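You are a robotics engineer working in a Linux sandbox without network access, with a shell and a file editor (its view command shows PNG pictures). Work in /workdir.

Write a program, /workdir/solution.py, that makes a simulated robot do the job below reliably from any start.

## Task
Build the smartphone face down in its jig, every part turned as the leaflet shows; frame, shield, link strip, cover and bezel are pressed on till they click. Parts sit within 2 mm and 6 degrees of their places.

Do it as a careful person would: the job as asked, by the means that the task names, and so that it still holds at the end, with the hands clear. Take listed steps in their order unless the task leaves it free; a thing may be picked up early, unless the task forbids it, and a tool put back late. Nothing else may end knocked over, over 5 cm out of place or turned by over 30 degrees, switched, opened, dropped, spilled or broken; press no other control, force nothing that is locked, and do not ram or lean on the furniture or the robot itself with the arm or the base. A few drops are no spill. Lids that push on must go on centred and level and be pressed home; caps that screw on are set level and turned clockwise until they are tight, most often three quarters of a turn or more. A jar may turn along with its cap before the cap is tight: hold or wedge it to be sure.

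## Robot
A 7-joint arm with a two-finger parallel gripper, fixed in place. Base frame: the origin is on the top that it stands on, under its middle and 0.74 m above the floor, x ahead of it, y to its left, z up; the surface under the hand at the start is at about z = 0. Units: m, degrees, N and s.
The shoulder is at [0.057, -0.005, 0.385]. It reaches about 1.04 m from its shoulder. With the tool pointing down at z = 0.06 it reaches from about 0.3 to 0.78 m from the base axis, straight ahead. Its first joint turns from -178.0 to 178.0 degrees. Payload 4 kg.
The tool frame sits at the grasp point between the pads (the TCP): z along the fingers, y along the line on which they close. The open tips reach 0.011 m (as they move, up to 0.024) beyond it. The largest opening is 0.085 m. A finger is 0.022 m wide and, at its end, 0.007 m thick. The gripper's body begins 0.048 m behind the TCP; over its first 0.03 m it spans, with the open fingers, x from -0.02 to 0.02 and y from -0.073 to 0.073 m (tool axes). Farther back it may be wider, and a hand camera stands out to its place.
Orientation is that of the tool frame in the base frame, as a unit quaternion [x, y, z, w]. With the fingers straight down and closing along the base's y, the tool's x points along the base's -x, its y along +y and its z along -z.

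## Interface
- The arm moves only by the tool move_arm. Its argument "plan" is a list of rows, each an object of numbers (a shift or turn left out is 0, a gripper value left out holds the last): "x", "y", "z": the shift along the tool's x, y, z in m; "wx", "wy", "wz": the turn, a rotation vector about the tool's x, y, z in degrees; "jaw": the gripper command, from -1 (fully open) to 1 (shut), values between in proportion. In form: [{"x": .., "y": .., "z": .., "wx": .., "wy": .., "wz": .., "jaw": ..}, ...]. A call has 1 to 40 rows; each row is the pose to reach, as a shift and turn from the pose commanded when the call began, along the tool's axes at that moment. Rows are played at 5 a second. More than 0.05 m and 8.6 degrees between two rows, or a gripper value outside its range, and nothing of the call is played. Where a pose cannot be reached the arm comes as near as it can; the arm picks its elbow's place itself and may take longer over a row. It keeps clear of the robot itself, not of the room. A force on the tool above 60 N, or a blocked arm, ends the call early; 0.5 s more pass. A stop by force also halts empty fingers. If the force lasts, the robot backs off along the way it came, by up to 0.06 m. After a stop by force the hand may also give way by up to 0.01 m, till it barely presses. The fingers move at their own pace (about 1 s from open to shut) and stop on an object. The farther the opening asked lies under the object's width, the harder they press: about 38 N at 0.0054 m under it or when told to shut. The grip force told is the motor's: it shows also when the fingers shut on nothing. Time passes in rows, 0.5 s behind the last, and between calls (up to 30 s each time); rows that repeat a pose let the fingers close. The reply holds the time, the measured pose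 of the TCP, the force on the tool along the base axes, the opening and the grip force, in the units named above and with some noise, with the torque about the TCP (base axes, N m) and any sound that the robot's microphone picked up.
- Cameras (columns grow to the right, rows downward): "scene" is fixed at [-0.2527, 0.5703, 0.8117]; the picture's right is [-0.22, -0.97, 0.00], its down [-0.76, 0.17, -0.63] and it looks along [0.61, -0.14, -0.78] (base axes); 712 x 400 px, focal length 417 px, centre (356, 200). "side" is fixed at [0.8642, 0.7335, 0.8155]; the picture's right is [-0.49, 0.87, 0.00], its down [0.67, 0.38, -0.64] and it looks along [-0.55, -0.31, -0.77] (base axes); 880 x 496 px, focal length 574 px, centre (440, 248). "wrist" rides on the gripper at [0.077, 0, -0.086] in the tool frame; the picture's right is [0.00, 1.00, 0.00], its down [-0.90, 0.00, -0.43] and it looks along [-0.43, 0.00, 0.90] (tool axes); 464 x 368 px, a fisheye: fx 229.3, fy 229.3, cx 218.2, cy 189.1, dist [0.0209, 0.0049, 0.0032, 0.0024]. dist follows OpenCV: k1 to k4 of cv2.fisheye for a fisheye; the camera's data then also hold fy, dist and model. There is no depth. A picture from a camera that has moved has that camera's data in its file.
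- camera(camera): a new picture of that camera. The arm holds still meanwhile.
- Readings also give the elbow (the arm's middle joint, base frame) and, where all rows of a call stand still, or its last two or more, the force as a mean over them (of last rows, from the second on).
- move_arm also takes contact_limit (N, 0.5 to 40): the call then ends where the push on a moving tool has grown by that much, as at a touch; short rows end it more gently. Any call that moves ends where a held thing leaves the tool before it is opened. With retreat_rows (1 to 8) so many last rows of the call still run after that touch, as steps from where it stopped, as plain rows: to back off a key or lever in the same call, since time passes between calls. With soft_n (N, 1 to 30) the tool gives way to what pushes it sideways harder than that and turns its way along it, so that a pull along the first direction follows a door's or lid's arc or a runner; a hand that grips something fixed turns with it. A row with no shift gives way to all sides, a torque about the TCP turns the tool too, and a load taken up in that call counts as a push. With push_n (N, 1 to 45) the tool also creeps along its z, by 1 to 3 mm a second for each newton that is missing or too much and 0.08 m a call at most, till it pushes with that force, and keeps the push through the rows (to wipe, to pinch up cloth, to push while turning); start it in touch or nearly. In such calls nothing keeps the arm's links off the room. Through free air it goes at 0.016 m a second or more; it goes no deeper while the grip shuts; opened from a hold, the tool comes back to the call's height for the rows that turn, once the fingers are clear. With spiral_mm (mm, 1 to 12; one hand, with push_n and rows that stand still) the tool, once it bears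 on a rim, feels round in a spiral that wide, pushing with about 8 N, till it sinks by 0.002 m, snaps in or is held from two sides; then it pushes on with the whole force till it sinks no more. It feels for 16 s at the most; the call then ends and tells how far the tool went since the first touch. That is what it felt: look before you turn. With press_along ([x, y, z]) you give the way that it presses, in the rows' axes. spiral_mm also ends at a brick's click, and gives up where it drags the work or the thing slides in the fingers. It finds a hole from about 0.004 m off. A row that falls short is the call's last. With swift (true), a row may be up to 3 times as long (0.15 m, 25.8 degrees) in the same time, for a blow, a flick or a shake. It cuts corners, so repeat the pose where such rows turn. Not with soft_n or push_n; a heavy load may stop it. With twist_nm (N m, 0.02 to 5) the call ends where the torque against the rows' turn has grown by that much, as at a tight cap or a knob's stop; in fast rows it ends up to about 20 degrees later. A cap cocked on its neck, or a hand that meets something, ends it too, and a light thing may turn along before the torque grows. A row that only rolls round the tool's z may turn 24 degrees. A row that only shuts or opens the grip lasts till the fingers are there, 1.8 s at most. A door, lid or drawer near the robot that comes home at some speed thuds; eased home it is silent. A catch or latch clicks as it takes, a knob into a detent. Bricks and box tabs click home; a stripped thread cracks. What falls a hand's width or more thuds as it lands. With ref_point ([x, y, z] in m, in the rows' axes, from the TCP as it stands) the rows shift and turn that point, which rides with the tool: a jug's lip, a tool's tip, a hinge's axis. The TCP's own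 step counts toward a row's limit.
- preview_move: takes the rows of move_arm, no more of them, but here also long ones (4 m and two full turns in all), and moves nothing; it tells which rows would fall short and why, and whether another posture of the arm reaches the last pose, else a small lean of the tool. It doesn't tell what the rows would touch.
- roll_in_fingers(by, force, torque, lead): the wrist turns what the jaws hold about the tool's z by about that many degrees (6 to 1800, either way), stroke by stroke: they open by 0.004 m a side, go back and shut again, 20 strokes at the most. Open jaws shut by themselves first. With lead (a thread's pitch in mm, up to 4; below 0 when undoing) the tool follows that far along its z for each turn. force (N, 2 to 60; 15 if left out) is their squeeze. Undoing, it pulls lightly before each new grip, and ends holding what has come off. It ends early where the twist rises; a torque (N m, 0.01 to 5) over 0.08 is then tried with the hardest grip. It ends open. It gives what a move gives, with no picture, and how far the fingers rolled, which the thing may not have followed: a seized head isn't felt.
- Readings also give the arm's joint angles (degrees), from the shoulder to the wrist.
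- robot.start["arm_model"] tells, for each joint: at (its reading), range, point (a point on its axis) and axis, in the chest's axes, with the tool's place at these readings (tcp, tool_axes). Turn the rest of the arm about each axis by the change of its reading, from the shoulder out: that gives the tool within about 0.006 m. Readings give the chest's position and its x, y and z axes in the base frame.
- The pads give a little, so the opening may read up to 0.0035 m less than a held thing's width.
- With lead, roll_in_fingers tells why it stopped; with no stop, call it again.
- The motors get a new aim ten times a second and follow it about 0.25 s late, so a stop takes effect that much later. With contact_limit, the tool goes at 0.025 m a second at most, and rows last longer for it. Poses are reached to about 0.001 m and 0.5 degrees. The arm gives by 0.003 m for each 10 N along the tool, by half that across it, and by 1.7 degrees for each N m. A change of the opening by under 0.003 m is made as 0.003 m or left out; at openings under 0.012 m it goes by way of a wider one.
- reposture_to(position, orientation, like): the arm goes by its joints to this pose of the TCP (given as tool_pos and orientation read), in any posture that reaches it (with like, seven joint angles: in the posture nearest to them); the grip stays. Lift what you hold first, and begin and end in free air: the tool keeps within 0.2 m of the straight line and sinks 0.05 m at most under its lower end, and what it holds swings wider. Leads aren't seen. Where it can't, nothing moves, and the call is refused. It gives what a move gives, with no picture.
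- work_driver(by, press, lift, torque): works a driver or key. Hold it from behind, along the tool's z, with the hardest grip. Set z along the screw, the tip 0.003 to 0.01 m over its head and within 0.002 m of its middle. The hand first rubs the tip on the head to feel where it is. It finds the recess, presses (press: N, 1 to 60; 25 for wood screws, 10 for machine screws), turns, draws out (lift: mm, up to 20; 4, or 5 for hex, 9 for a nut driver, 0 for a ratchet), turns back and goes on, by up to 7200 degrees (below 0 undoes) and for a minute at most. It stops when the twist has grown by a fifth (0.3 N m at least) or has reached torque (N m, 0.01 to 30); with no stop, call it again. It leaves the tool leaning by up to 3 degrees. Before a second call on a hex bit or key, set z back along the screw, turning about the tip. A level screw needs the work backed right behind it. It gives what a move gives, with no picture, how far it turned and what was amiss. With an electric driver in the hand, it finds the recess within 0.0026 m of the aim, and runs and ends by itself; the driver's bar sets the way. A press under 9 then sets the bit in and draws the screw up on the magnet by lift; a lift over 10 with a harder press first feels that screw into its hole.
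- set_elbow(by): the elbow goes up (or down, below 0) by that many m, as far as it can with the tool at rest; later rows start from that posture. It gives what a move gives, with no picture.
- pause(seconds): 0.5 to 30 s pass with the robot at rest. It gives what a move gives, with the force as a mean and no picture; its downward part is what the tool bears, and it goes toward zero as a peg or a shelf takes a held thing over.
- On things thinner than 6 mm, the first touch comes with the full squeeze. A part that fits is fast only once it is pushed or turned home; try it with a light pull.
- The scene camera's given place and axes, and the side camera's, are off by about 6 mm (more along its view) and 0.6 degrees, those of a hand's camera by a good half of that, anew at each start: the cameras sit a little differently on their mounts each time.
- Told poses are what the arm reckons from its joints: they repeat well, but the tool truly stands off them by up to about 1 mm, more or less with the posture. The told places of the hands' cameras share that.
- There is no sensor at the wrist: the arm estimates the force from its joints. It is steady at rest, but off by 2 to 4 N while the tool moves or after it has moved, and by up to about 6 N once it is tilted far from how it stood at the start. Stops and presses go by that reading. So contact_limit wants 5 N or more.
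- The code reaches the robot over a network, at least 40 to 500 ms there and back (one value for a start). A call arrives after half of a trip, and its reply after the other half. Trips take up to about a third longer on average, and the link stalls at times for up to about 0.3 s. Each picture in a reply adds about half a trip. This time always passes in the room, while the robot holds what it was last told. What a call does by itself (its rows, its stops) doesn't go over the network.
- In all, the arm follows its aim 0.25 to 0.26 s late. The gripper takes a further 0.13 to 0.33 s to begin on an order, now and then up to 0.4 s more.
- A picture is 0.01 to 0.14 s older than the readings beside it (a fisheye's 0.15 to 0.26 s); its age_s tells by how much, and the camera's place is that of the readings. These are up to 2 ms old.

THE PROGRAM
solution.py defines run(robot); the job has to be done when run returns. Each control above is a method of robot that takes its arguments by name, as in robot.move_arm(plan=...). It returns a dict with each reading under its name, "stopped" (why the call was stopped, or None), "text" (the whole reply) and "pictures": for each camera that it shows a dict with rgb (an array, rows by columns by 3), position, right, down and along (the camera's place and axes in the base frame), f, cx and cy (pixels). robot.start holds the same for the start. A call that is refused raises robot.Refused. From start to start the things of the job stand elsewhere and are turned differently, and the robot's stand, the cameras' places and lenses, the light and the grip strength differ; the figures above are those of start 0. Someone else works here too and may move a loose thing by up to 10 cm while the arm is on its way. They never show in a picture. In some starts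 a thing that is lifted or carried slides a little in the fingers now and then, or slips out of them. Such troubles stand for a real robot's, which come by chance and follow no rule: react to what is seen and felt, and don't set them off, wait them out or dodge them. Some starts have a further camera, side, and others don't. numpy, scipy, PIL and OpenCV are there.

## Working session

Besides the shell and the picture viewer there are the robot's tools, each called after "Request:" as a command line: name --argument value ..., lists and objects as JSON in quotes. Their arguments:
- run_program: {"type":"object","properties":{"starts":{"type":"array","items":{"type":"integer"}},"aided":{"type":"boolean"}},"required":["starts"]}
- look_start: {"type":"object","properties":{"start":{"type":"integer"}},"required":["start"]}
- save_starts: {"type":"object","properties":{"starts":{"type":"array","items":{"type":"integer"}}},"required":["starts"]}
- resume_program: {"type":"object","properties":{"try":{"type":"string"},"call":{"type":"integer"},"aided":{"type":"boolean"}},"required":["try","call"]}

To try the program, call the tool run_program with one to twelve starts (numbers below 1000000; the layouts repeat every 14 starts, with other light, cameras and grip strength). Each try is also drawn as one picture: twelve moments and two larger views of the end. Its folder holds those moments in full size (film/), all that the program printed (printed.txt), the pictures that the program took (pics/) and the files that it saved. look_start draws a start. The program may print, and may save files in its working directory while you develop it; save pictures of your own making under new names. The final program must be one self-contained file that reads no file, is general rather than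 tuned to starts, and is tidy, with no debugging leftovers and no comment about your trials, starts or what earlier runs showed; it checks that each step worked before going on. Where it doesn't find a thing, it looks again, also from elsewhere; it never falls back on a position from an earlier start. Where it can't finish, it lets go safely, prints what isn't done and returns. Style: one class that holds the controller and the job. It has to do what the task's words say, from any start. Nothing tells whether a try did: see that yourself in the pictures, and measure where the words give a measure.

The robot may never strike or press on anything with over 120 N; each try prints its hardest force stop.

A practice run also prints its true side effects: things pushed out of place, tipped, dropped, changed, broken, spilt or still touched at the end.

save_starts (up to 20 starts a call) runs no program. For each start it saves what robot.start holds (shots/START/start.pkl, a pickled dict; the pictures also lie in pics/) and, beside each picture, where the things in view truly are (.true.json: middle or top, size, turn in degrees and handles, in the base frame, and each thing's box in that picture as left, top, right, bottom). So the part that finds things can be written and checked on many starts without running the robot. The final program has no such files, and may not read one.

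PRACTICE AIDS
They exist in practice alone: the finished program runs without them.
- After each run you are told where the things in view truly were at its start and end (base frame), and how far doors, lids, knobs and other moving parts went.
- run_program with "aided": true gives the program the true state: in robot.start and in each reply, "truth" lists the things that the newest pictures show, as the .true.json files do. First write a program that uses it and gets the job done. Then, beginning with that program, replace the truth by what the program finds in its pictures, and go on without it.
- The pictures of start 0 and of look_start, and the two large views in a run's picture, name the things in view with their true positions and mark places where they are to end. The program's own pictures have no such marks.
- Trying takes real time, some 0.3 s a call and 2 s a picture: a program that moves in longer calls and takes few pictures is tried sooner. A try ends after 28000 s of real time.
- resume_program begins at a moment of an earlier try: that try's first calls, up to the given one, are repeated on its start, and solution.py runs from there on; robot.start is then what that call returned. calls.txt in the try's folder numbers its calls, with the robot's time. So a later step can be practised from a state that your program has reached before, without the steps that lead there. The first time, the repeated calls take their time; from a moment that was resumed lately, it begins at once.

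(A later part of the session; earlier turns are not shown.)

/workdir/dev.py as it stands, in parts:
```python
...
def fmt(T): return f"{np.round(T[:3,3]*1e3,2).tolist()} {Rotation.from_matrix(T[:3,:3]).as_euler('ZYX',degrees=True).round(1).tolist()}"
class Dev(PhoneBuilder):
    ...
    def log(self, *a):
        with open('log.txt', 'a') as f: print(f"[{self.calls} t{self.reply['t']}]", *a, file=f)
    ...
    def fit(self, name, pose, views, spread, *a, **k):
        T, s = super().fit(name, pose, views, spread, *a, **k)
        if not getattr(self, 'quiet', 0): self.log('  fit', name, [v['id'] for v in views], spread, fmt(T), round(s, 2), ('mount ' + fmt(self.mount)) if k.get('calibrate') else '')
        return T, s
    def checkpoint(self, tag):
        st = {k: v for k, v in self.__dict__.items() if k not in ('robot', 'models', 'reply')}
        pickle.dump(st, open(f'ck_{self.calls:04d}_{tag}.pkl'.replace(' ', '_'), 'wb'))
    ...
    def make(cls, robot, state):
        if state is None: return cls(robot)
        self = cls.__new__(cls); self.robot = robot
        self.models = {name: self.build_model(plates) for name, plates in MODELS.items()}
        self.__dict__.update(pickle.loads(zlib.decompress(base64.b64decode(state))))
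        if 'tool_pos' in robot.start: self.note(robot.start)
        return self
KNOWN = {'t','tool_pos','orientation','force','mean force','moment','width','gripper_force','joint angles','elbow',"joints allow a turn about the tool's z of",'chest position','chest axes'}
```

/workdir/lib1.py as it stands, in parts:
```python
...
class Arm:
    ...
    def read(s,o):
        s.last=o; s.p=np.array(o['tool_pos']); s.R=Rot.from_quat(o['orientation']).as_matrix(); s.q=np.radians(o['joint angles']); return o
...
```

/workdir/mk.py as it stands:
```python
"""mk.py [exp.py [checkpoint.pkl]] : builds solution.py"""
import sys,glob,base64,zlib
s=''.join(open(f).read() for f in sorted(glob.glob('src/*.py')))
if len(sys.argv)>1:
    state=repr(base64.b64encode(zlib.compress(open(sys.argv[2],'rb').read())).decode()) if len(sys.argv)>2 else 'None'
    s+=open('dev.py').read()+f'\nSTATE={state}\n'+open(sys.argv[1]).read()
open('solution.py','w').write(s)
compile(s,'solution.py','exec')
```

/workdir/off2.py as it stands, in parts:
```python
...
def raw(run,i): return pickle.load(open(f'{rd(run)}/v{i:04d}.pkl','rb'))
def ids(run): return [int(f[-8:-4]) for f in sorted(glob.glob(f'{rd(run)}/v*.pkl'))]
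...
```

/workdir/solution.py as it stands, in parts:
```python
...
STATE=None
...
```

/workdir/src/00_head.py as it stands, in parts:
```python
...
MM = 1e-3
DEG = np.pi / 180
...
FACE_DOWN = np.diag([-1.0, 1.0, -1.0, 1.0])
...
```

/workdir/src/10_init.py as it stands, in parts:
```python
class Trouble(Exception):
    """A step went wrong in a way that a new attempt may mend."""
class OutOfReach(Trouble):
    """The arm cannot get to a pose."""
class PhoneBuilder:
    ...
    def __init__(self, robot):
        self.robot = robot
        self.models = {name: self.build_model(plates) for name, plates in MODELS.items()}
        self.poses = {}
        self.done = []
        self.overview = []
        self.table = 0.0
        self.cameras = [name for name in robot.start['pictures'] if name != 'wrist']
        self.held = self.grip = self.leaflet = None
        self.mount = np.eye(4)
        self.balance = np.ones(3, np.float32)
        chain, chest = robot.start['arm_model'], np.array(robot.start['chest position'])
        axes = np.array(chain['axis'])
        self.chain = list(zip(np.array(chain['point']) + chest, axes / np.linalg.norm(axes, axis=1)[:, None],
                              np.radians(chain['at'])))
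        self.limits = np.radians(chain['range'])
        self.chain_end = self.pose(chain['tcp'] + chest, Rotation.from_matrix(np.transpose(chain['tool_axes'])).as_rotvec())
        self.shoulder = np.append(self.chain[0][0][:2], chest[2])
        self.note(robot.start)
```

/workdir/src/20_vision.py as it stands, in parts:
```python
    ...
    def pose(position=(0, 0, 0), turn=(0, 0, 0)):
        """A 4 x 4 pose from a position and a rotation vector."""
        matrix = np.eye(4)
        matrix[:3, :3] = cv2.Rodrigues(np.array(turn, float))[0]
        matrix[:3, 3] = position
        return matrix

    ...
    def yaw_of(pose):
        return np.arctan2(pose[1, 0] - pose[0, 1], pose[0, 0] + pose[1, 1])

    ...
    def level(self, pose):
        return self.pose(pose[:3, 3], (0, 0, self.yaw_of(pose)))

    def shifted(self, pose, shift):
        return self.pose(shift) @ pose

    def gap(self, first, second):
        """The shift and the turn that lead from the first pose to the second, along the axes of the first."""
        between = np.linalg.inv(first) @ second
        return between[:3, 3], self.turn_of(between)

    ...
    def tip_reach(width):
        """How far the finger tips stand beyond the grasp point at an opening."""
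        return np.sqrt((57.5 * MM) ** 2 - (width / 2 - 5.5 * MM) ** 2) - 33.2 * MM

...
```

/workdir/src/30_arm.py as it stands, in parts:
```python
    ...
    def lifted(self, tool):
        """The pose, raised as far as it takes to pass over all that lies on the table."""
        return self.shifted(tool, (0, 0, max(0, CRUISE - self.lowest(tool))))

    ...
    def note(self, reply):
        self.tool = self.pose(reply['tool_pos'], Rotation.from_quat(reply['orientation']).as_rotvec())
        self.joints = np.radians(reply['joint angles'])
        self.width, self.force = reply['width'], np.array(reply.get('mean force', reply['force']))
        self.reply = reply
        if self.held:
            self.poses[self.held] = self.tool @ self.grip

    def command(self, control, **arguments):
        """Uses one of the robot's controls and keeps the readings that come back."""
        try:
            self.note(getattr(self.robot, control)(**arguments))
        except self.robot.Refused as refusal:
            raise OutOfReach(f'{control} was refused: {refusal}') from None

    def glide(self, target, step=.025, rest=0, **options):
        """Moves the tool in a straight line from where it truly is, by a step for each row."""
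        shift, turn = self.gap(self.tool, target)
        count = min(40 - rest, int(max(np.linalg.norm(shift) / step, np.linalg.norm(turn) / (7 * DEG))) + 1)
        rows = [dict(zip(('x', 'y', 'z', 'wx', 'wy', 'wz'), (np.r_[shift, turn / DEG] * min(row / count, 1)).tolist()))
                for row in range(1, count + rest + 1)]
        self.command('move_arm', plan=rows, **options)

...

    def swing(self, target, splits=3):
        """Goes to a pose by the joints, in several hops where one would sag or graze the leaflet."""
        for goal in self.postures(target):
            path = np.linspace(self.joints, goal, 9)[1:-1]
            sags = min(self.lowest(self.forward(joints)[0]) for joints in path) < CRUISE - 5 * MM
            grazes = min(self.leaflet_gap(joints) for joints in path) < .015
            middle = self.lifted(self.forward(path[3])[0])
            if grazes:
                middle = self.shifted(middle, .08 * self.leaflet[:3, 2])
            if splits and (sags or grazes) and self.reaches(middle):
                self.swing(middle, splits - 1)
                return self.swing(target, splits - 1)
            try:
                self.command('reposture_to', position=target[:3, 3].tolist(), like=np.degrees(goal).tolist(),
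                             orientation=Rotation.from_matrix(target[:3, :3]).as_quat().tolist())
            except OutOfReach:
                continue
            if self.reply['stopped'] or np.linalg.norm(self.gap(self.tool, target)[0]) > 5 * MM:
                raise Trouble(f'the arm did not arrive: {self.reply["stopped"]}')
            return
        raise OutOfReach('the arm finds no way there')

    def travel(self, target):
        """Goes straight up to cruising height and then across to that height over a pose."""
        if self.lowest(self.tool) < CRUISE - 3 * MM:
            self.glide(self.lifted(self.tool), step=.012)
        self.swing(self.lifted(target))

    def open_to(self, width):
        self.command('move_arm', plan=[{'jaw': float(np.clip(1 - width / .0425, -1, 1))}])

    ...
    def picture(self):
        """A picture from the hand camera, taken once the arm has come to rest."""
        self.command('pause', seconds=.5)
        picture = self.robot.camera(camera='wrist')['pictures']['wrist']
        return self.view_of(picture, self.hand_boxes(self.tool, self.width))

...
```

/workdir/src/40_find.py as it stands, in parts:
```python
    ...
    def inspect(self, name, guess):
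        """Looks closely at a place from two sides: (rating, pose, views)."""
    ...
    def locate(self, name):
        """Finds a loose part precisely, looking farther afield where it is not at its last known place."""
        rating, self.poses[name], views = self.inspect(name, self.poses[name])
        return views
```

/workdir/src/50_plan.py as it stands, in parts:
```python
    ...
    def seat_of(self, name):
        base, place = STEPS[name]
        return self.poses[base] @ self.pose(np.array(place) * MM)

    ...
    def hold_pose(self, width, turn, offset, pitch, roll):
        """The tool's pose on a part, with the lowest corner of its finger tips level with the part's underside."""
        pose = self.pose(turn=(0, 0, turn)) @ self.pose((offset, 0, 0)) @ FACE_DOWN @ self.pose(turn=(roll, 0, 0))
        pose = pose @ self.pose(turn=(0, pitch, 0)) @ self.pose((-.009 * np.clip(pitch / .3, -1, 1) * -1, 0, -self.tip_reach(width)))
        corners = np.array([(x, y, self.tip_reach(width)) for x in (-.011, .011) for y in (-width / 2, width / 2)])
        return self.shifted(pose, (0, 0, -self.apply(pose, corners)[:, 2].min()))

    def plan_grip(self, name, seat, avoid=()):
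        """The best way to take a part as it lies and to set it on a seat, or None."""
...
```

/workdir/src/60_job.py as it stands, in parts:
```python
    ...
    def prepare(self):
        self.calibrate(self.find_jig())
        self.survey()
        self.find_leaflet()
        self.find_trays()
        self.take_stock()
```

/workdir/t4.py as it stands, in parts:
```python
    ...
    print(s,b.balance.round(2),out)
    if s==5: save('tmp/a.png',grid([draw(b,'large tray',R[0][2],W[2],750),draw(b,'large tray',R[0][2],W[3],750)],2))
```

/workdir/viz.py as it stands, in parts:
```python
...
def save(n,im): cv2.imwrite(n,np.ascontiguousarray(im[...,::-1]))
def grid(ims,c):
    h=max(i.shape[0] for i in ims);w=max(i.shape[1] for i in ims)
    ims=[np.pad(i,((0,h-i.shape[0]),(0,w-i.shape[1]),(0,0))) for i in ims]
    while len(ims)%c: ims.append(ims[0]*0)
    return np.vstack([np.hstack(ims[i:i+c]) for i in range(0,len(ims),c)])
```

```bash
cd /workdir; cat e_id.py; cat runs/010_start0/log.txt | cut -c1-200 | head -90
```

```text
def run(robot):
    b=Dev.make(robot,STATE)
    J=b.poses['jig']
    def rel(cmd): return np.round((b.tool[:3,3]-cmd[:3,3])*1e3,1).tolist(), np.round(b.gap(cmd,b.tool)[1]/DEG,1).tolist()
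    def mv(cmd,d,n,rest=0,**k):
        s=cmd[:3,:3].T@np.array(d)*MM
        rows=[dict(zip('xyz',(s*min(1,(i+1)/n)).tolist())) for i in range(n+rest)]
        b.command('move_arm',plan=rows,**k); return b.shifted(cmd,np.array(d)*MM)
    cmd=b.pose(b.apply(J,np.array([0,0,.09])),(0,0,-np.pi/2))@FACE_DOWN
    b.swing(cmd); b.log('swing',rel(cmd))
    for d,n in (((0,0,-30),3),((0,0,-8),8),((1,0,0),1),((1,0,0),1),((-1,0,0),1),((0,1,0),1),((0,1,0),1),((0,-2,0),1),((.4,.4,-1),1),((.4,.4,-1),1),((-.4,-.4,-1),1),((-.4,-.4,-1),1),((0,0,5),5),((0,0,-5),10),((0,0,30),3)):
        cmd=mv(cmd,d,n); o=[rel(cmd)]
        for k in range(2): b.command('pause',seconds=.5 if k==0 else 2); o.append(rel(cmd)[0])
        b.log(d,n,o)
    P=b.pose(b.apply(J,np.array([0,-.13,.04]))+(.04,0,0),(0,0,-np.pi/2))@FACE_DOWN
    P=b.pose(b.apply(J,np.array([0,0,.06])),(0,0,-np.pi/2))@FACE_DOWN
    b.open_to(.085)
    for w in (.085,.068,.06,.045,.03,.015,0):
        b.glide(P,step=.01); b.open_to(w)
        T=b.shifted(P,(0,0,-.04+b.tip_reach(w)))
        b.glide(b.shifted(T,(0,0,.004)),step=.01); b.glide(b.shifted(T,(0,0,-.006)),step=.6*MM,contact_limit=6)
        b.log('tip',b.width,round((b.tool[2,3]-J[2,3]-.02)*1e3,2),round(b.tip_reach(b.width)*1e3,2),b.force)
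    b.glide(P,step=.01)
[51 t119.0] swing ([0.5, 0.1, -0.2], [-0.0, -0.0, 0.0])
[54 t123.9] (0, 0, -30) 3 [([-0.1, -0.1, -0.7], [-0.0, -0.2, 0.0]), [-0.0, 0.1, -0.1], [-0.0, 0.0, -0.2]]
[57 t129.8] (0, 0, -8) 8 [([-0.2, -0.2, -0.4], [-0.0, -0.2, 0.0]), [-0.2, -0.2, -0.1], [-0.2, -0.2, -0.1]]
[60 t134.3] (1, 0, 0) 1 [([-0.2, -0.2, 0.0], [-0.0, -0.0, 0.0]), [-0.3, -0.3, 0.0], [-0.3, -0.2, 0.0]]
[63 t138.8] (1, 0, 0) 1 [([-0.1, -0.5, -0.1], [-0.0, -0.0, 0.0]), [-0.3, -0.5, -0.2], [-0.3, -0.5, -0.1]]
[66 t143.3] (-1, 0, 0) 1 [([-0.5, -0.3, -0.2], [-0.0, -0.2, 0.0]), [-0.3, -0.2, -0.1], [-0.3, -0.3, -0.1]]
[69 t147.8] (0, 1, 0) 1 [([-0.0, 0.0, -0.3], [-0.0, -0.2, 0.0]), [-0.0, -0.2, -0.4], [-0.0, -0.2, -0.4]]
[72 t152.3] (0, 1, 0) 1 [([0.1, -0.1, -0.3], [-0.0, -0.0, 0.0]), [0.1, -0.2, -0.3], [0.1, -0.2, -0.3]]
[75 t156.8] (0, -2, 0) 1 [([-0.1, 0.7, -0.6], [-0.0, -0.2, 0.0]), [-0.1, -0.1, -0.4], [-0.2, -0.1, -0.5]]
[78 t161.3] (0.4, 0.4, -1) 1 [([0.7, 0.1, -0.5], [-0.0, -0.2, 0.0]), [0.6, 0.0, -0.3], [0.6, 0.0, -0.4]]
[81 t165.8] (0.4, 0.4, -1) 1 [([0.2, -0.6, -0.4], [-0.0, -0.2, 0.0]), [0.2, -0.6, -0.3], [0.2, -0.6, -0.3]]
[84 t170.3] (-0.4, -0.4, -1) 1 [([0.8, 0.0, 0.4], [-0.0, -0.0, 0.0]), [0.3, 0.0, -0.4], [0.3, 0.0, -0.4]]
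[87 t174.8] (-0.4, -0.4, -1) 1 [([-0.2, 0.5, 0.5], [0.0, -0.2, -0.1]), [-0.4, -0.4, -0.5], [-0.3, -0.4, -0.5]]
[90 t180.1] (0, 0, 5) 5 [([-0.4, 0.1, -0.3], [-0.0, -0.2, 0.0]), [-0.4, 0.1, -0.4], [-0.3, 0.2, -0.3]]
[93 t186.4] (0, 0, -5) 10 [([-0.2, 0.2, -0.3], [-0.0, -0.2, 0.0]), [-0.2, 0.2, -0.1], [-0.2, 0.2, -0.1]]
[96 t191.3] (0, 0, 30) 3 [([-0.1, -0.3, -0.5], [-0.0, -0.0, 0.0]), [-0.0, -0.2, -0.1], [-0.0, -0.2, -0.1]]
[101 t198.9] tip 0.0853 5.04 10.69 [-0.2  0.3  0. ]
[105 t207.1] tip 0.0684 11.04 16.63 [ 0.2  0.9 -1.2]
[109 t214.3] tip 0.0603 13.24 18.75 [-0.9  0.1 -1.4]
[113 t220.8]   ! move_arm stopped in row 13: the force on the tool changed by as much as was asked; the commanded pose now lies on the row's line, as far along as the tool got ["stopped in row 13: the
[113 t220.8] tip 0.0452 21.84 21.7 [ 0.5 -0.2  0.1]
[117 t227.1]   ! move_arm stopped in row 11: the force on the tool changed by as much as was asked; the commanded pose now lies on the row's line, as far along as the tool got ["stopped in row 11: the
[117 t227.1] tip 0.0304 23.64 23.48 [-0.6  0.4 -1.1]
[121 t233.6]   ! move_arm stopped in row 13: the force on the tool changed by as much as was asked; the commanded pose now lies on the row's line, as far along as the tool got ["stopped in row 13: the
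[121 t233.6] tip 0.0151 24.44 24.26 [-2.5  0.  -0.7]
[125 t239.9]   ! move_arm stopped in row 13: the force on the tool changed by as much as was asked; the commanded pose now lies on the row's line, as far along as the tool got ["stopped in row 13: the
[125 t239.9] tip 0.0 24.04 24.04 [-0.8 -0.2 -1.6]
```

View /workdir/runs/009_start0/film.png

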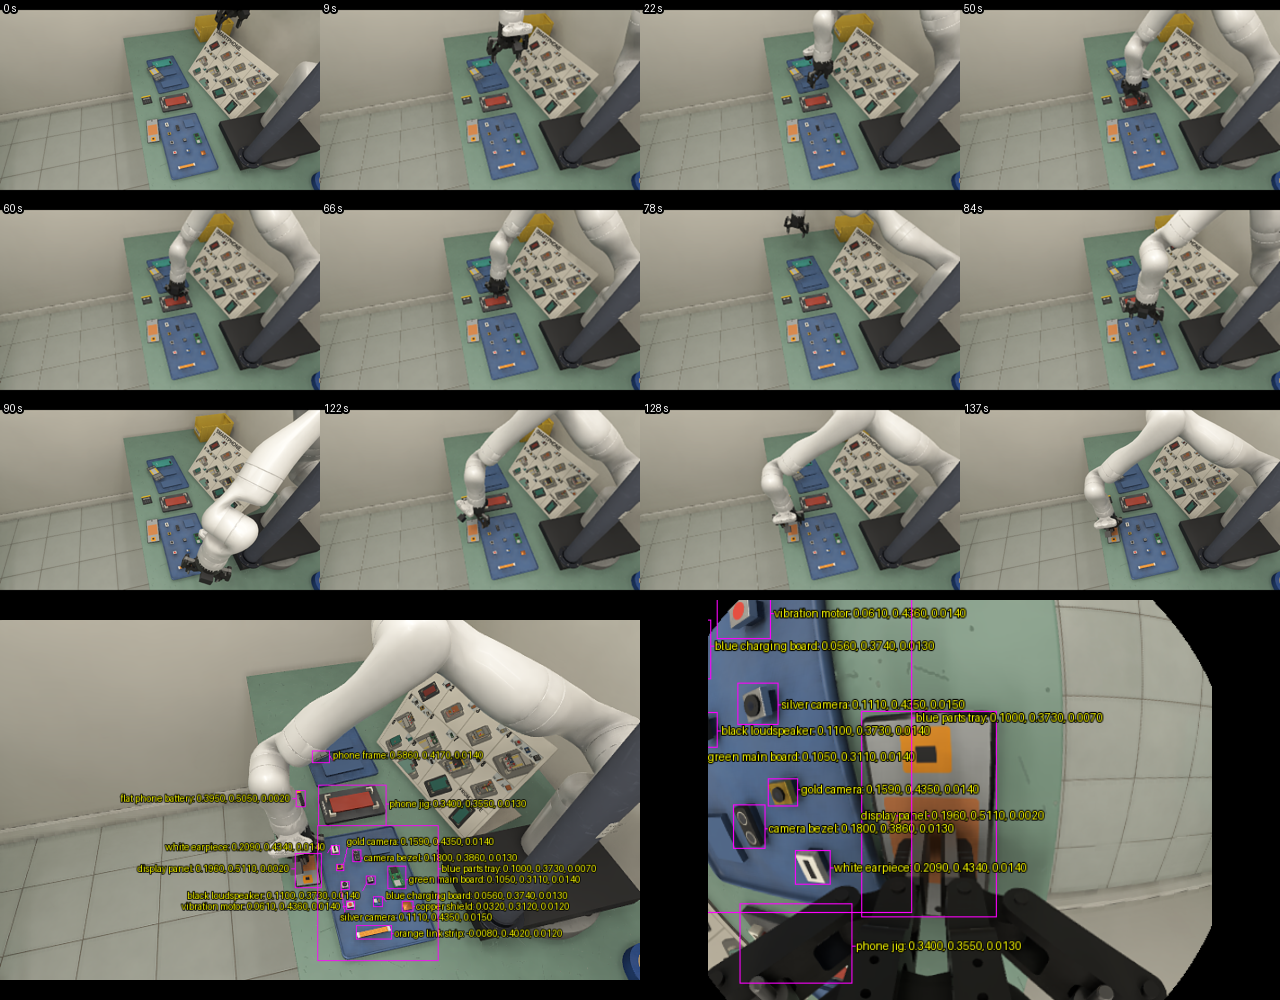

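```bash
cd /workdir; python3 - <<'E'
import re
p='src/30_arm.py'; s=open(p).read()
a=s.index('    def glide('); b=s.index('    def swing(')
s=s[:a]+'''    def follow(self, poses, **options):
        """Moves the tool through poses, one for each row, and keeps track of the pose that the arm is aiming at."""
        rows = [dict(zip(('x', 'y', 'z', 'wx', 'wy', 'wz'), np.r_[shift, turn / DEG].tolist()))
                for shift, turn in (self.gap(self.aim, pose) for pose in poses)]
        self.command('move_arm', plan=rows, **options)
        if not self.reply['stopped']:
            self.aim = poses[-1] if np.linalg.norm(self.gap(self.tool, poses[-1])[0]) < .008 else self.tool

    def glide(self, target, step=.025, rest=0, **options):
        """Moves the tool in a straight line, by a step for each row, and lets it rest there for some rows."""
        shift, turn = self.gap(self.aim, target)
        count = min(40 - rest, int(max(np.linalg.norm(shift) / step, np.linalg.norm(turn) / (7 * DEG))) + 1)
        shares = np.minimum(np.arange(1, count + rest + 1) / count, 1)
        self.follow([self.aim @ self.pose(shift * share, turn * share) for share in shares], **options)

    def settle(self, target, tolerance=.3 * MM, tries=3):
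        """Corrects the aim till the readings agree with the target."""
        for _ in range(tries):
            shift, turn = self.gap(self.tool, target)
            if np.linalg.norm(shift) < tolerance and np.linalg.norm(turn) < .4 * DEG:
                return
            self.glide(self.aim @ self.pose(.8 * shift, .8 * turn), rest=3)

'''+s[b:]
s=s.replace('''            raise OutOfReach(f'{control} was refused: {refusal}') from None
''','''            raise OutOfReach(f'{control} was refused: {refusal}') from None
        if self.reply['stopped']:
            self.aim = self.tool
''')
s=s.replace('''                raise Trouble(f'the arm did not arrive: {self.reply["stopped"]}')
            return
''','''                self.aim = self.tool
                raise Trouble(f'the arm did not arrive: {self.reply["stopped"]}')
            self.aim = target
            return
''')
open(p,'w').write(s)
p='src/10_init.py'; s=open(p).read()
s=s.replace("        self.note(robot.start)\n","        self.note(robot.start)\n        self.aim = self.tool\n")
open(p,'w').write(s)
p='dev.py'; s=open(p).read()
s=s.replace("        if 'tool_pos' in robot.start: self.note(robot.start)\n","        if 'tool_pos' in robot.start: self.note(robot.start)\n        if not hasattr(self, 'aim'): self.aim = self.tool\n")
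open(p,'w').write(s)
E
cat > e_g1.py <<'E'
def run(robot):
    b=Dev.make(robot,STATE); b.calls=65
    try:
        b.glide(b.shifted(b.tool,(0,0,.04)),step=.01); b.open_to(.085)
        D=b.level(b.poses['display']); D[2,3]=0
        r,D,views=b.inspect('display',D); b.poses['display']=D; b.log('display',r,fmt(D))
        # tip heights on the free table
        P=b.pose((.305,.50,.06),(0,0,b.yaw_of(b.tool@FACE_DOWN)))@FACE_DOWN
        b.travel(P)
        for w in (.085,.068,.06,.052,.03,0):
            b.glide(P,step=.01); b.open_to(w)
            T=b.shifted(P,(0,0,-.06+b.tip_reach(w)))
            b.glide(b.shifted(T,(0,0,.004)),step=.01); b.glide(b.shifted(T,(0,0,-.006)),step=.6*MM,contact_limit=6)
            b.log('tip',b.width,round((b.tool[2,3]-b.table)*1e3,2),round(b.tip_reach(b.width)*1e3,2),b.force)
        b.glide(P,step=.01)
        b.open_to(.068)
        for sq in (1.5,3,4.5):
            tool=D@b.hold_pose(.06,np.pi/2,0,0,0); tool[2,3]=b.table+b.tip_reach(.06)+.3*MM
            b.travel(tool); b.glide(b.shifted(tool,(0,0,.008)),step=.012,rest=2); b.glide(tool,step=.002,rest=3); b.settle(tool)
            b.log('at',fmt(np.linalg.inv(tool)@b.tool)); b.picture()
            b.open_to(.06-sq*MM); b.log('closed',sq,b.width,b.reply['gripper_force'],b.force,fmt(np.linalg.inv(tool)@b.tool)); b.picture()
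            b.glide(b.shifted(b.aim,(0,0,.01)),step=.002,rest=2); b.log('lifted',b.width,b.reply['gripper_force'],b.force)
            v=b.picture()
            b.fit('display',b.shifted(D,(0,0,.01)),[v],(3,3,10,5,5,2))
            b.glide(b.shifted(b.aim,(0,0,-.01)),step=.002,rest=2)
            b.open_to(.068)
    except Exception: traceback.print_exc()
E
python3 mk.py e_g1.py runs/009_start0/ck_0050_survey.pkl
```

```text
(no output)
```

Request:
resume_program --try "runs/009_start0" --call 65

```text
start 0: the program ran to its end; ended at 284 s after 92 calls; force stops 0; side effects: none; picture: runs/011_start0/film.png
truly, at the start (base frame, m): display panel middle [0.196, 0.511, 0.007], turned -97.0 degrees; black loudspeaker middle [0.11, 0.375, 0.014], turned 180.0 degrees; blue charging board middle [0.056, 0.375, 0.013], turned 180.0 degrees; vibration motor middle [0.06, 0.437, 0.014], turned 180.0 degrees; green main board middle [0.105, 0.313, 0.014], turned 180.0 degrees; white earpiece middle [0.208, 0.437, 0.014], turned 180.0 degrees; gold camera middle [0.158, 0.437, 0.014], turned 180.0 degrees; silver camera middle [0.11, 0.437, 0.015], turned 180.0 degrees; flat phone battery middle [0.395, 0.505, 0.002], turned -87.0 degrees; phone frame middle [0.586, 0.417, 0.014], turned 108.0 degrees; copper shield middle [0.032, 0.313, 0.012], turned 180.0 degrees; orange link strip middle [-0.008, 0.403, 0.012], turned 180.0 degrees; teal phone cover middle [0.668, 0.354, 0.009], turned -176.0 degrees; camera bezel middle [0.18, 0.389, 0.013], turned 180.0 degrees; smartphone leaflet middle [0.384, 0.065, 0.133], turned -166.0 degrees; blue parts tray middle [0.576, 0.348, 0.006], turned -176.0 degrees
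truly, at the end (base frame, m): display panel middle [0.197, 0.519, 0.002], turned -89.0 degrees; black loudspeaker middle [0.109, 0.37, 0.014], turned 177.0 degrees; blue charging board middle [0.055, 0.373, 0.013], turned 177.0 degrees; vibration motor middle [0.063, 0.435, 0.014], turned 177.0 degrees; green main board middle [0.101, 0.308, 0.014], turned 177.0 degrees; white earpiece middle [0.21, 0.427, 0.014], turned 177.0 degrees; gold camera middle [0.16, 0.43, 0.014], turned 177.0 degrees; silver camera middle [0.112, 0.432, 0.015], turned 177.0 degrees; flat phone battery middle [0.395, 0.505, 0.002], turned -87.0 degrees; phone frame middle [0.586, 0.417, 0.014], turned 108.0 degrees; copper shield middle [0.028, 0.312, 0.012], turned 177.0 degrees; orange link strip middle [-0.007, 0.404, 0.012], turned 177.0 degrees; teal phone cover middle [0.668, 0.354, 0.009], turned -176.0 degrees; camera bezel middle [0.179, 0.38, 0.013], turned 177.0 degrees; blue parts tray middle [0.099, 0.37, 0.007], turned 177.0 degrees; phone jig middle [0.34, 0.355, 0.013], turned 180.0 degrees
```

```bash
cd /workdir; cat runs/011_start0/log.txt | cut -c1-200; cat runs/011_start0/printed.txt; ls runs/011_start0/*.pkl
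```

```text
[73 t155.9]   fit display [70, 73] (8, 8, 8, 20, 20, 12) [196.73, 512.92, -0.03] [-93.3, 0.1, -0.2] 0.88 
[73 t155.9]   fit display [70, 73] (2, 2, 2, 0.05, 0.05, 3) [196.68, 512.93, -0.04] [-93.3, 0.0, -0.0] 0.87 
[73 t155.9]   fit display [70, 73] (8, 8, 8, 20, 20, 12) [196.73, 512.92, -0.03] [-93.3, 0.1, -0.2] 0.88 
[73 t155.9]   fit display [70, 73] (2, 2, 2, 0.05, 0.05, 3) [196.67, 512.93, -0.04] [-93.3, 0.0, -0.0] 0.87 
[73 t155.9] display 0.8318529270926204 [196.68, 512.93, -0.04] [-93.3, 0.0, -0.0]
[78 t164.3]   ! move_arm stopped in row 13: the force on the tool changed by as much as was asked; the commanded pose now lies on the row's line, as far along as the tool got ["stopped in row 13: the 
[78 t164.3] tip 0.0853 10.94 10.69 [-0.3 -1.5 -0.6]
[82 t171.6]   ! move_arm stopped in row 12: the force on the tool changed by as much as was asked; the commanded pose now lies on the row's line, as far along as the tool got ["stopped in row 12: the 
[82 t171.6] tip 0.0684 16.84 16.63 [-1.4 -0.3 -0.1]
[86 t179.1]   ! move_arm stopped in row 15: the force on the tool changed by as much as was asked; the commanded pose now lies on the row's line, as far along as the tool got ["stopped in row 15: the 
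[86 t179.1] tip 0.0603 19.24 18.75 [-0.3  0.  -0.6]
[90 t186.4]   ! move_arm stopped in row 14: the force on the tool changed by as much as was asked; the commanded pose now lies on the row's line, as far along as the tool got ["stopped in row 14: the 
[90 t186.4] tip 0.0525 20.94 20.43 [ 0.  -0.7 -1.6]
[94 t193.9]   ! move_arm stopped in row 14: the force on the tool changed by as much as was asked; the commanded pose now lies on the row's line, as far along as the tool got ["stopped in row 14: the 
[94 t193.9] tip 0.0304 24.04 23.48 [-0.3  1.   0.4]
[98 t201.2]   ! move_arm stopped in row 12: the force on the tool changed by as much as was asked; the commanded pose now lies on the row's line, as far along as the tool got ["stopped in row 12: the 
[98 t201.2] tip 0.0 24.14 24.04 [ 0.1 -0.1 -1.6]
[107 t223.9] at [0.25, 1.26, -0.52] [-0.1, -0.0, 0.1]
[110 t226.3] closed 1.5 0.0615 3.0 [-1.97  0.23 12.07] [0.17, 5.07, -2.42] [0.1, -0.3, -0.7]
[113 t229.8] lifted 0.0597 0.0 [-0.57  2.63  0.93]
[115 t230.9]   fit display [115] (3, 3, 10, 5, 5, 2) [195.36, 518.05, 15.76] [-90.9, -14.0, 2.9] 0.46 
[127 t248.6] at [-0.09, 0.48, -2.32] [-0.2, 0.1, 0.1]
[130 t251.2] closed 3 0.0597 7.8 [ 0.63 -3.61 18.1 ] [-0.22, -1.72, -4.82] [-0.4, -0.1, 0.3]
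[133 t254.7] lifted 0.058 1.8 [ 1.47 -0.37  3.75]
[135 t255.8]   fit display [135] (3, 3, 10, 5, 5, 2) [195.23, 517.03, 16.58] [-91.0, -13.3, 3.0] 0.39 
[147 t272.7] at [-0.61, 0.31, -1.92] [0.1, -0.0, 0.1]
[150 t275.1] closed 4.5 0.0577 6.4 [ 0.47 -2.6  16.87] [0.13, -0.84, -4.82] [-0.0, 0.1, 0.6]
[153 t278.4] lifted 0.0563 1.6 [ 0.38 -0.76  2.51]
[155 t279.5]   fit display [155] (3, 3, 10, 5, 5, 2) [195.41, 517.25, 17.69] [-91.3, -14.8, 3.4] 0.41 
runs/011_start0/v0070.pkl
runs/011_start0/v0073.pkl
runs/011_start0/v0109.pkl
runs/011_start0/v0112.pkl
runs/011_start0/v0115.pkl
runs/011_start0/v0129.pkl
runs/011_start0/v0132.pkl
runs/011_start0/v0135.pkl
runs/011_start0/v0149.pkl
runs/011_start0/v0152.pkl
runs/011_start0/v0155.pkl
```

```bash
cd /workdir; cat > sh.py <<'E'
"""sh.py run ids... : raw wrist pictures side by side"""
from off2 import *
run=sys.argv[1]; run=tuple(map(int,run.split(':'))) if ':' in run else int(run)
ims=[]
for i in map(int,sys.argv[2:]):
    im=cv2.resize(raw(run,i)['picture']['rgb'],None,fx=1.4,fy=1.4,interpolation=cv2.INTER_CUBIC); cv2.putText(im,str(i),(5,25),0,.8,(255,255,0),2); ims.append(im)
save('tmp/a.png',grid(ims,min(3,len(ims))))
E
cat viz.py; python3 sh.py 11 73 109 112 115 132 135
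```

```text
import numpy as np, cv2, pickle
def proj(P,X):
    X=np.asarray(X,float)-P['position']
    x,y,z=X@P['right'],X@P['down'],X@P['along']
    if P.get('model')=='fisheye':
        r=np.hypot(x,y)+1e-12; t=np.arctan2(r,z); k=P['dist']; t2=t*t
        td=t*(1+t2*(k[0]+t2*(k[1]+t2*(k[2]+t2*k[3]))))
        return np.stack([P['cx']+P['f']*td*x/r,P['cy']+P['fy']*td*y/r],-1)
    return np.stack([P['cx']+P['f']*x/z,P['cy']+P['f']*y/z],-1)
def plane(P,o,ex,ey,w,h,res):
    u=(np.arange(int(w/res))+.5)*res-w/2; v=h/2-(np.arange(int(h/res))+.5)*res
    X=np.asarray(o)+u[None,:,None]*np.asarray(ex)+v[:,None,None]*np.asarray(ey)
    m=proj(P,X).astype(np.float32)
    return cv2.remap(P['rgb'],m[...,0],m[...,1],cv2.INTER_CUBIC)
def save(n,im): cv2.imwrite(n,np.ascontiguousarray(im[...,::-1]))
def grid(ims,c):
    h=max(i.shape[0] for i in ims);w=max(i.shape[1] for i in ims)
    ims=[np.pad(i,((0,h-i.shape[0]),(0,w-i.shape[1]),(0,0))) for i in ims]
    while len(ims)%c: ims.append(ims[0]*0)
    return np.vstack([np.hstack(ims[i:i+c]) for i in range(0,len(ims),c)])
```

View /workdir/tmp/a.png

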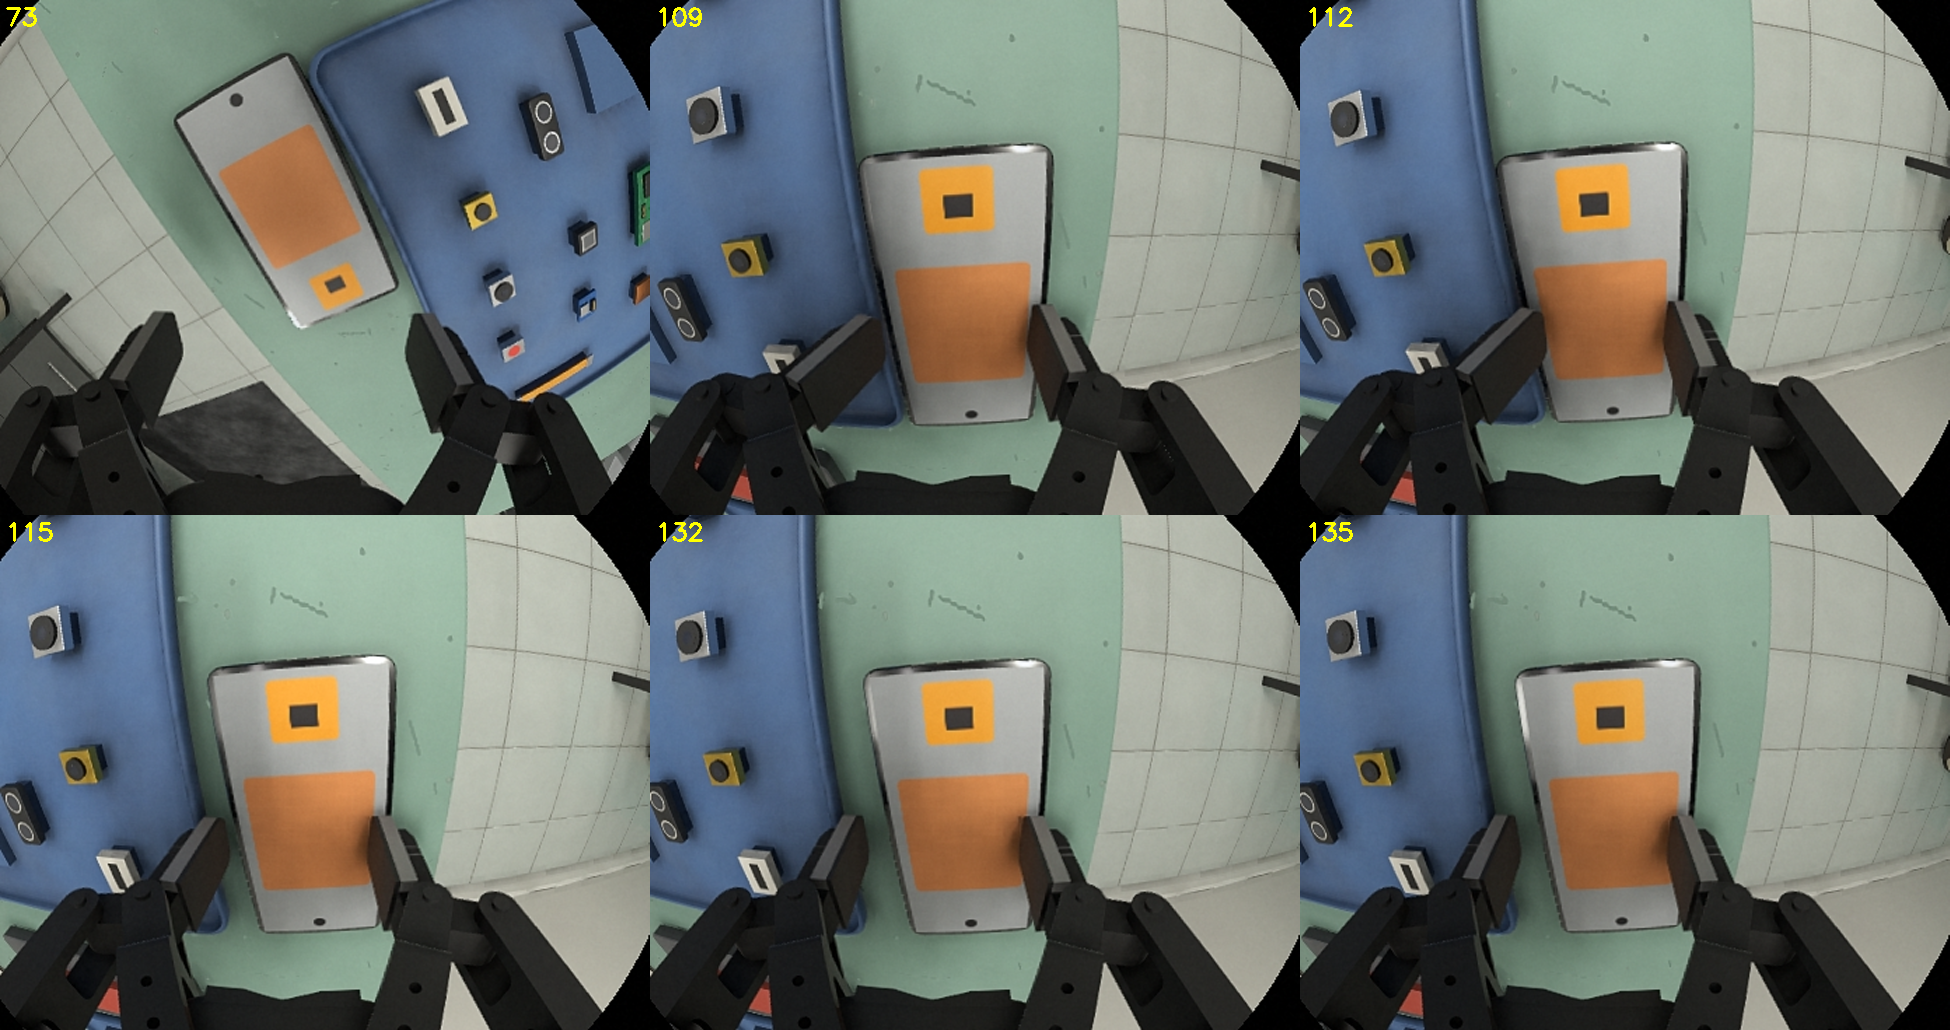

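```bash
cd /workdir; cat > e_g2.py <<'E'
def run(robot):
    b=Dev.make(robot,STATE)
    try:
        b.quiet=1; b.prepare(); b.quiet=0
        b.command('pause',seconds=.5); b.checkpoint('survey')
        b.locate('display')
        for lift,sq in ((-2,2),(-2,4),(-2,60),(.5,2),(.5,4),(1.5,2),(.5,60),(1.5,4)):
            D=b.poses['display']
            plan=b.plan_grip('display',b.seat_of('display')); turn,off=plan['way'][:2]
            b.log('PLAN',plan['way'],'test',lift,sq)
            tool=b.shifted(D@b.hold_pose(.06,turn*DEG,off*MM,0,0),(0,0,lift*MM))
            b.open_to(.068)
            b.travel(tool); b.glide(b.shifted(tool,(0,0,.008)),step=.012,rest=2); b.glide(tool,step=.002,rest=3); b.settle(tool)
            b.log('at',fmt(np.linalg.inv(tool)@b.tool))
            b.open_to(.06-sq*MM); b.log('closed',sq,b.width,b.reply['gripper_force'],b.force,fmt(np.linalg.inv(tool)@b.tool))
            b.glide(b.shifted(b.aim,(0,0,.01)),step=.002,rest=2); b.log('lifted',b.width,b.reply['gripper_force'],b.force)
            v=b.picture()
            b.fit('display',b.shifted(D,(0,0,.01)),[v],(3,3,3,3,3,2))
            if b.width>.05: b.glide(b.shifted(b.aim,(0,0,-.01)),step=.002,rest=2)
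            b.open_to(.068)
            b.glide(b.lifted(b.aim),step=.01)
            v=b.picture()
            b.poses['display'],_=b.fit('display',D,[v],(4,4,.1,.1,.1,4))
    except Exception: traceback.print_exc()
E
python3 mk.py e_g2.py
```

```text
(no output)
```

Request:
run_program --starts '[7]'

```text
start 7: the program ran to its end; ended at 334 s after 184 calls; force stops 0; side effects: none; picture: runs/012_start7/film.png
truly, at the start (base frame, m): display panel middle [0.582, 0.227, 0.013], turned 97.0 degrees; black loudspeaker middle [0.16, 0.325, 0.014], turned 180.0 degrees; blue charging board middle [0.106, 0.325, 0.013], turned 180.0 degrees; vibration motor middle [0.11, 0.387, 0.014], turned 180.0 degrees; green main board middle [0.155, 0.263, 0.014], turned 180.0 degrees; white earpiece middle [0.258, 0.387, 0.014], turned 180.0 degrees; gold camera middle [0.208, 0.387, 0.014], turned 180.0 degrees; silver camera middle [0.16, 0.387, 0.015], turned 180.0 degrees; flat phone battery middle [-0.017, 0.316, 0.01], turned 154.0 degrees; phone frame middle [0.669, 0.373, 0.014], turned -56.0 degrees; copper shield middle [0.082, 0.263, 0.012], turned 180.0 degrees; orange link strip middle [0.042, 0.353, 0.012], turned 180.0 degrees; teal phone cover middle [0.762, 0.343, 0.009], turned -172.0 degrees; camera bezel middle [0.23, 0.339, 0.013], turned 180.0 degrees; phone jig middle [0.39, 0.305, 0.013], turned 180.0 degrees; blue parts tray middle [0.15, 0.325, 0.007], turned 180.0 degrees
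truly, at the end (base frame, m): display panel middle [0.595, 0.202, 0.008], turned 99.0 degrees; black loudspeaker middle [0.16, 0.325, 0.014], turned 180.0 degrees; blue charging board middle [0.106, 0.325, 0.013], turned 180.0 degrees; vibration motor middle [0.11, 0.387, 0.014], turned 180.0 degrees; green main board middle [0.155, 0.263, 0.014], turned 180.0 degrees; white earpiece middle [0.258, 0.387, 0.014], turned 180.0 degrees; gold camera middle [0.208, 0.387, 0.014], turned 180.0 degrees; silver camera middle [0.16, 0.387, 0.015], turned 180.0 degrees; flat phone battery middle [-0.017, 0.316, 0.01], turned 154.0 degrees; phone frame middle [0.67, 0.371, 0.014], turned -55.0 degrees; copper shield middle [0.082, 0.263, 0.012], turned 180.0 degrees; orange link strip middle [0.042, 0.353, 0.012], turned 180.0 degrees; teal phone cover middle [0.764, 0.343, 0.009], turned -171.0 degrees; camera bezel middle [0.23, 0.339, 0.013], turned 180.0 degrees; blue parts tray middle [0.673, 0.328, 0.006], turned -171.0 degrees; phone jig middle [0.39, 0.305, 0.013], turned -180.0 degrees
```

```bash
cd /workdir; cat runs/012_start7/log.txt | cut -c1-200; cat runs/012_start7/printed.txt; ls runs/012_start7/v*.pkl | tail -20 | xargs -n1 basename | tr '\n' ' '
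```

```text
[31 t72.5]   ! move_arm stopped in row 19: the force on the tool changed by as much as was asked; the commanded pose now lies on the row's line, as far along as the tool got ["stopped in row 19: the f
[45 t94.8]   refused reposture_to was refused: it found no way there; nothing moved [-0.04768737907908049, 0.33946458904505106, 0.18256593088144582] [ 107.   27.    0.  121.    0.   32. -137.]
[45 t94.8]   refused reposture_to was refused: it found no way there; nothing moved [-0.04768737907908049, 0.33946458904505106, 0.18256593088144582] [  95.   28.  -17.  121.   15.   33. -153.]
[45 t94.8]   refused reposture_to was refused: it found no way there; nothing moved [-0.04768737907908049, 0.33946458904505106, 0.18256593088144582] [ 120.   27.   17.  122.  -15.   33. -123.]
[57 t142.1]   fit display [54, 57] (8, 8, 8, 20, 20, 12) [582.84, 227.18, 11.45] [97.5, -0.1, -0.5] 0.75 
[57 t142.1]   fit display [54, 57] (2, 2, 2, 0.05, 0.05, 3) [582.92, 227.22, 11.5] [97.4, -0.0, -0.0] 0.76 
[57 t142.1]   fit display [54, 57] (8, 8, 8, 20, 20, 12) [582.84, 227.18, 11.45] [97.5, -0.1, -0.5] 0.75 
[57 t142.1]   fit display [54, 57] (2, 2, 2, 0.05, 0.05, 3) [582.92, 227.22, 11.5] [97.4, -0.0, -0.0] 0.76 
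[57 t142.1] PLAN (np.float64(90.0), np.float64(0.0), 0.0, 0.0, np.float64(0.1742621023098888)) test -2 2
[64 t160.1] at [0.52, -0.21, 0.01] [-0.0, -0.4, -0.1]
[65 t161.6] closed 2 0.06 9.8 [-2.75  1.65  3.59] [1.24, -1.13, -2.19] [-0.2, 0.1, 0.1]
[66 t163.8] lifted 0.06 9.0 [-3.5   0.72  0.36]
[68 t165.1]   fit display [68] (3, 3, 3, 3, 3, 2) [582.1, 226.18, 19.34] [98.1, 1.4, 0.8] 0.85 
[73 t172.6]   fit display [73] (4, 4, 0.1, 0.1, 0.1, 4) [583.4, 226.63, 11.53] [98.2, 0.0, -0.0] 0.92 
[73 t172.6] PLAN (np.float64(90.0), np.float64(0.0), 0.0, 0.0, np.float64(0.14455959661374565)) test -2 4
[77 t179.2] at [-0.13, 0.21, 0.04] [0.2, -0.0, 0.1]
[78 t181.1] closed 4 0.06 18.6 [-1.37  1.71  3.92] [0.84, -0.86, -2.15] [0.1, 0.0, 0.5]
[79 t182.6]   ! move_arm stopped in row 5: the held thing left the tool; the commanded pose is now the measured one ['stopped in row 5: the held thing left the tool; the commanded pose is now the meas
[79 t182.6] lifted 0.0562 0.5 [-0.6  0.7  1. ]
[81 t183.9]   fit display [81] (3, 3, 3, 3, 3, 2) [583.55, 222.88, 13.06] [98.3, -1.2, 1.6] 0.59 
[86 t191.6]   fit display [86] (4, 4, 0.1, 0.1, 0.1, 4) [583.84, 222.32, 11.52] [98.6, 0.0, -0.0] 0.89 
[86 t191.6] PLAN (np.float64(90.0), np.float64(0.0), 0.0, 0.0, np.float64(-0.04154077950482079)) test -2 60
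[90 t198.4] at [0.04, 0.23, -0.16] [0.3, -0.1, 0.0]
[91 t200.6] closed 60 0.06 32.4 [-1.42  0.52  4.21] [1.01, -0.84, -2.06] [-0.2, -0.0, 0.3]
[92 t202.9]   ! move_arm stopped in row 5: the held thing left the tool; the commanded pose is now the measured one ['stopped in row 5: the held thing left the tool; the commanded pose is now the meas
[92 t202.9] lifted 0.0144 32.7 [-4.   1.3 10.2]
[94 t204.2]   fit display [94] (3, 3, 3, 3, 3, 2) [583.89, 222.02, 15.57] [100.0, -0.8, 3.3] 0.12 
[98 t209.5]   fit display [98] (4, 4, 0.1, 0.1, 0.1, 4) [585.99, 225.58, 11.53] [98.8, 0.0, -0.0] 0.09 
[98 t209.5] PLAN (np.float64(90.0), np.float64(0.0), 0.0, 0.0, np.float64(0.1464372155950751)) test 0.5 2
[109 t225.3] at [0.27, 0.32, 0.35] [-0.0, -0.2, 0.2]
[110 t226.7] closed 2 0.0581 0.3 [-1.11 -0.32  0.89] [0.4, 0.14, -0.05] [-0.0, -0.1, 0.4]
[111 t229.2] lifted 0.0581 0.0 [ 0.05 -1.04  0.55]
[113 t230.5]   fit display [113] (3, 3, 3, 3, 3, 2) [586.73, 224.18, 18.2] [98.9, 0.3, 2.3] 0.07 
[118 t237.8]   fit display [118] (4, 4, 0.1, 0.1, 0.1, 4) [588.36, 225.89, 11.52] [99.4, 0.0, -0.0] 0.14 
[118 t237.8] PLAN (np.float64(90.0), np.float64(0.0), 0.0, 0.0, np.float64(0.1492697424109951)) test 0.5 4
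[125 t249.3] at [-0.16, 0.06, -0.16] [-0.3, 0.2, -0.2]
[126 t250.7] closed 4 0.0562 0.6 [-1.58  1.35  2.55] [-0.03, -0.12, -0.56] [-0.3, 0.2, -0.1]
[127 t253.1] lifted 0.0559 0.1 [-0.56  0.38  0.32]
[129 t254.4]   fit display [129] (3, 3, 3, 3, 3, 2) [588.74, 223.8, 17.8] [101.1, 0.2, 1.6] 0.11 
[134 t261.6]   fit display [134] (4, 4, 0.1, 0.1, 0.1, 4) [588.3, 225.07, 11.52] [101.2, -0.0, -0.0] 0.11 
[134 t261.6] PLAN (np.float64(90.0), np.float64(0.0), 0.0, 0.0, np.float64(0.15653401755889154)) test 1.5 2
[141 t273.4] at [-0.53, -0.34, 0.34] [-0.1, -0.1, 0.2]
[142 t274.8] closed 2 0.0581 0.1 [-3.94  0.22  2.6 ] [-0.64, -0.26, 0.54] [-0.1, -0.1, 0.2]
[143 t277.2] lifted 0.0581 0.0 [-2.49  0.49  0.1 ]
[145 t278.5]   fit display [145] (3, 3, 3, 3, 3, 2) [588.64, 224.53, 14.71] [100.7, -0.9, 1.3] 0.11 
[150 t285.9]   fit display [150] (4, 4, 0.1, 0.1, 0.1, 4) [588.58, 225.76, 11.52] [99.1, -0.0, -0.1] 0.15 
[150 t285.9] PLAN (np.float64(90.0), np.float64(0.0), 0.0, 0.0, np.float64(0.15623990734266008)) test 0.5 60
[157 t297.7] at [-0.63, 0.36, 0.54] [-0.2, -0.1, 0.2]
[158 t299.7] closed 60 0.0144 32.7 [-2.2  -0.45  8.18] [2.37, 0.03, -7.26] [-0.0, 0.2, -0.7]
[159 t302.1] lifted 0.0095 33.1 [-0.82  0.62  9.32]
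[161 t303.4]   fit display [161] (3, 3, 3, 3, 3, 2) [591.05, 223.37, 19.74] [101.6, -0.7, 0.7] 0.14 
[165 t309.1]   fit display [165] (4, 4, 0.1, 0.1, 0.1, 4) [591.23, 226.17, 11.52] [100.7, -0.0, -0.1] 0.13 
[165 t309.1] PLAN (np.float64(90.0), np.float64(0.0), 0.0, 0.0, np.float64(0.15965444753152108)) test 1.5 4
[172 t320.7] at [-0.12, 0.04, 0.13] [0.1, 0.0, -0.4]
[173 t322.1] closed 4 0.0555 0.1 [-1.4  -0.12  2.01] [-0.12, 0.04, 0.03] [0.1, 0.1, -0.4]
[174 t324.6] lifted 0.0555 0.0 [-3.28 -0.55  0.13]
[176 t325.9]   fit display [176] (3, 3, 3, 3, 3, 2) [592.76, 223.88, 22.2] [101.1, -0.7, 0.9] 0.11 
[181 t333.1]   fit display [181] (4, 4, 0.1, 0.1, 0.1, 4) [591.28, 225.41, 11.51] [102.4, -0.0, -0.1] 0.12 
v0049.pkl v0050.pkl v0054.pkl v0057.pkl v0068.pkl v0073.pkl v0081.pkl v0086.pkl v0094.pkl v0098.pkl v0113.pkl v0118.pkl v0129.pkl v0134.pkl v0145.pkl v0150.pkl v0161.pkl v0165.pkl v0176.pkl v0181.pkl 
```

```bash
cd /workdir; python3 sh.py 12 57 68 81 86 94 98
```

```text
(no output)
```

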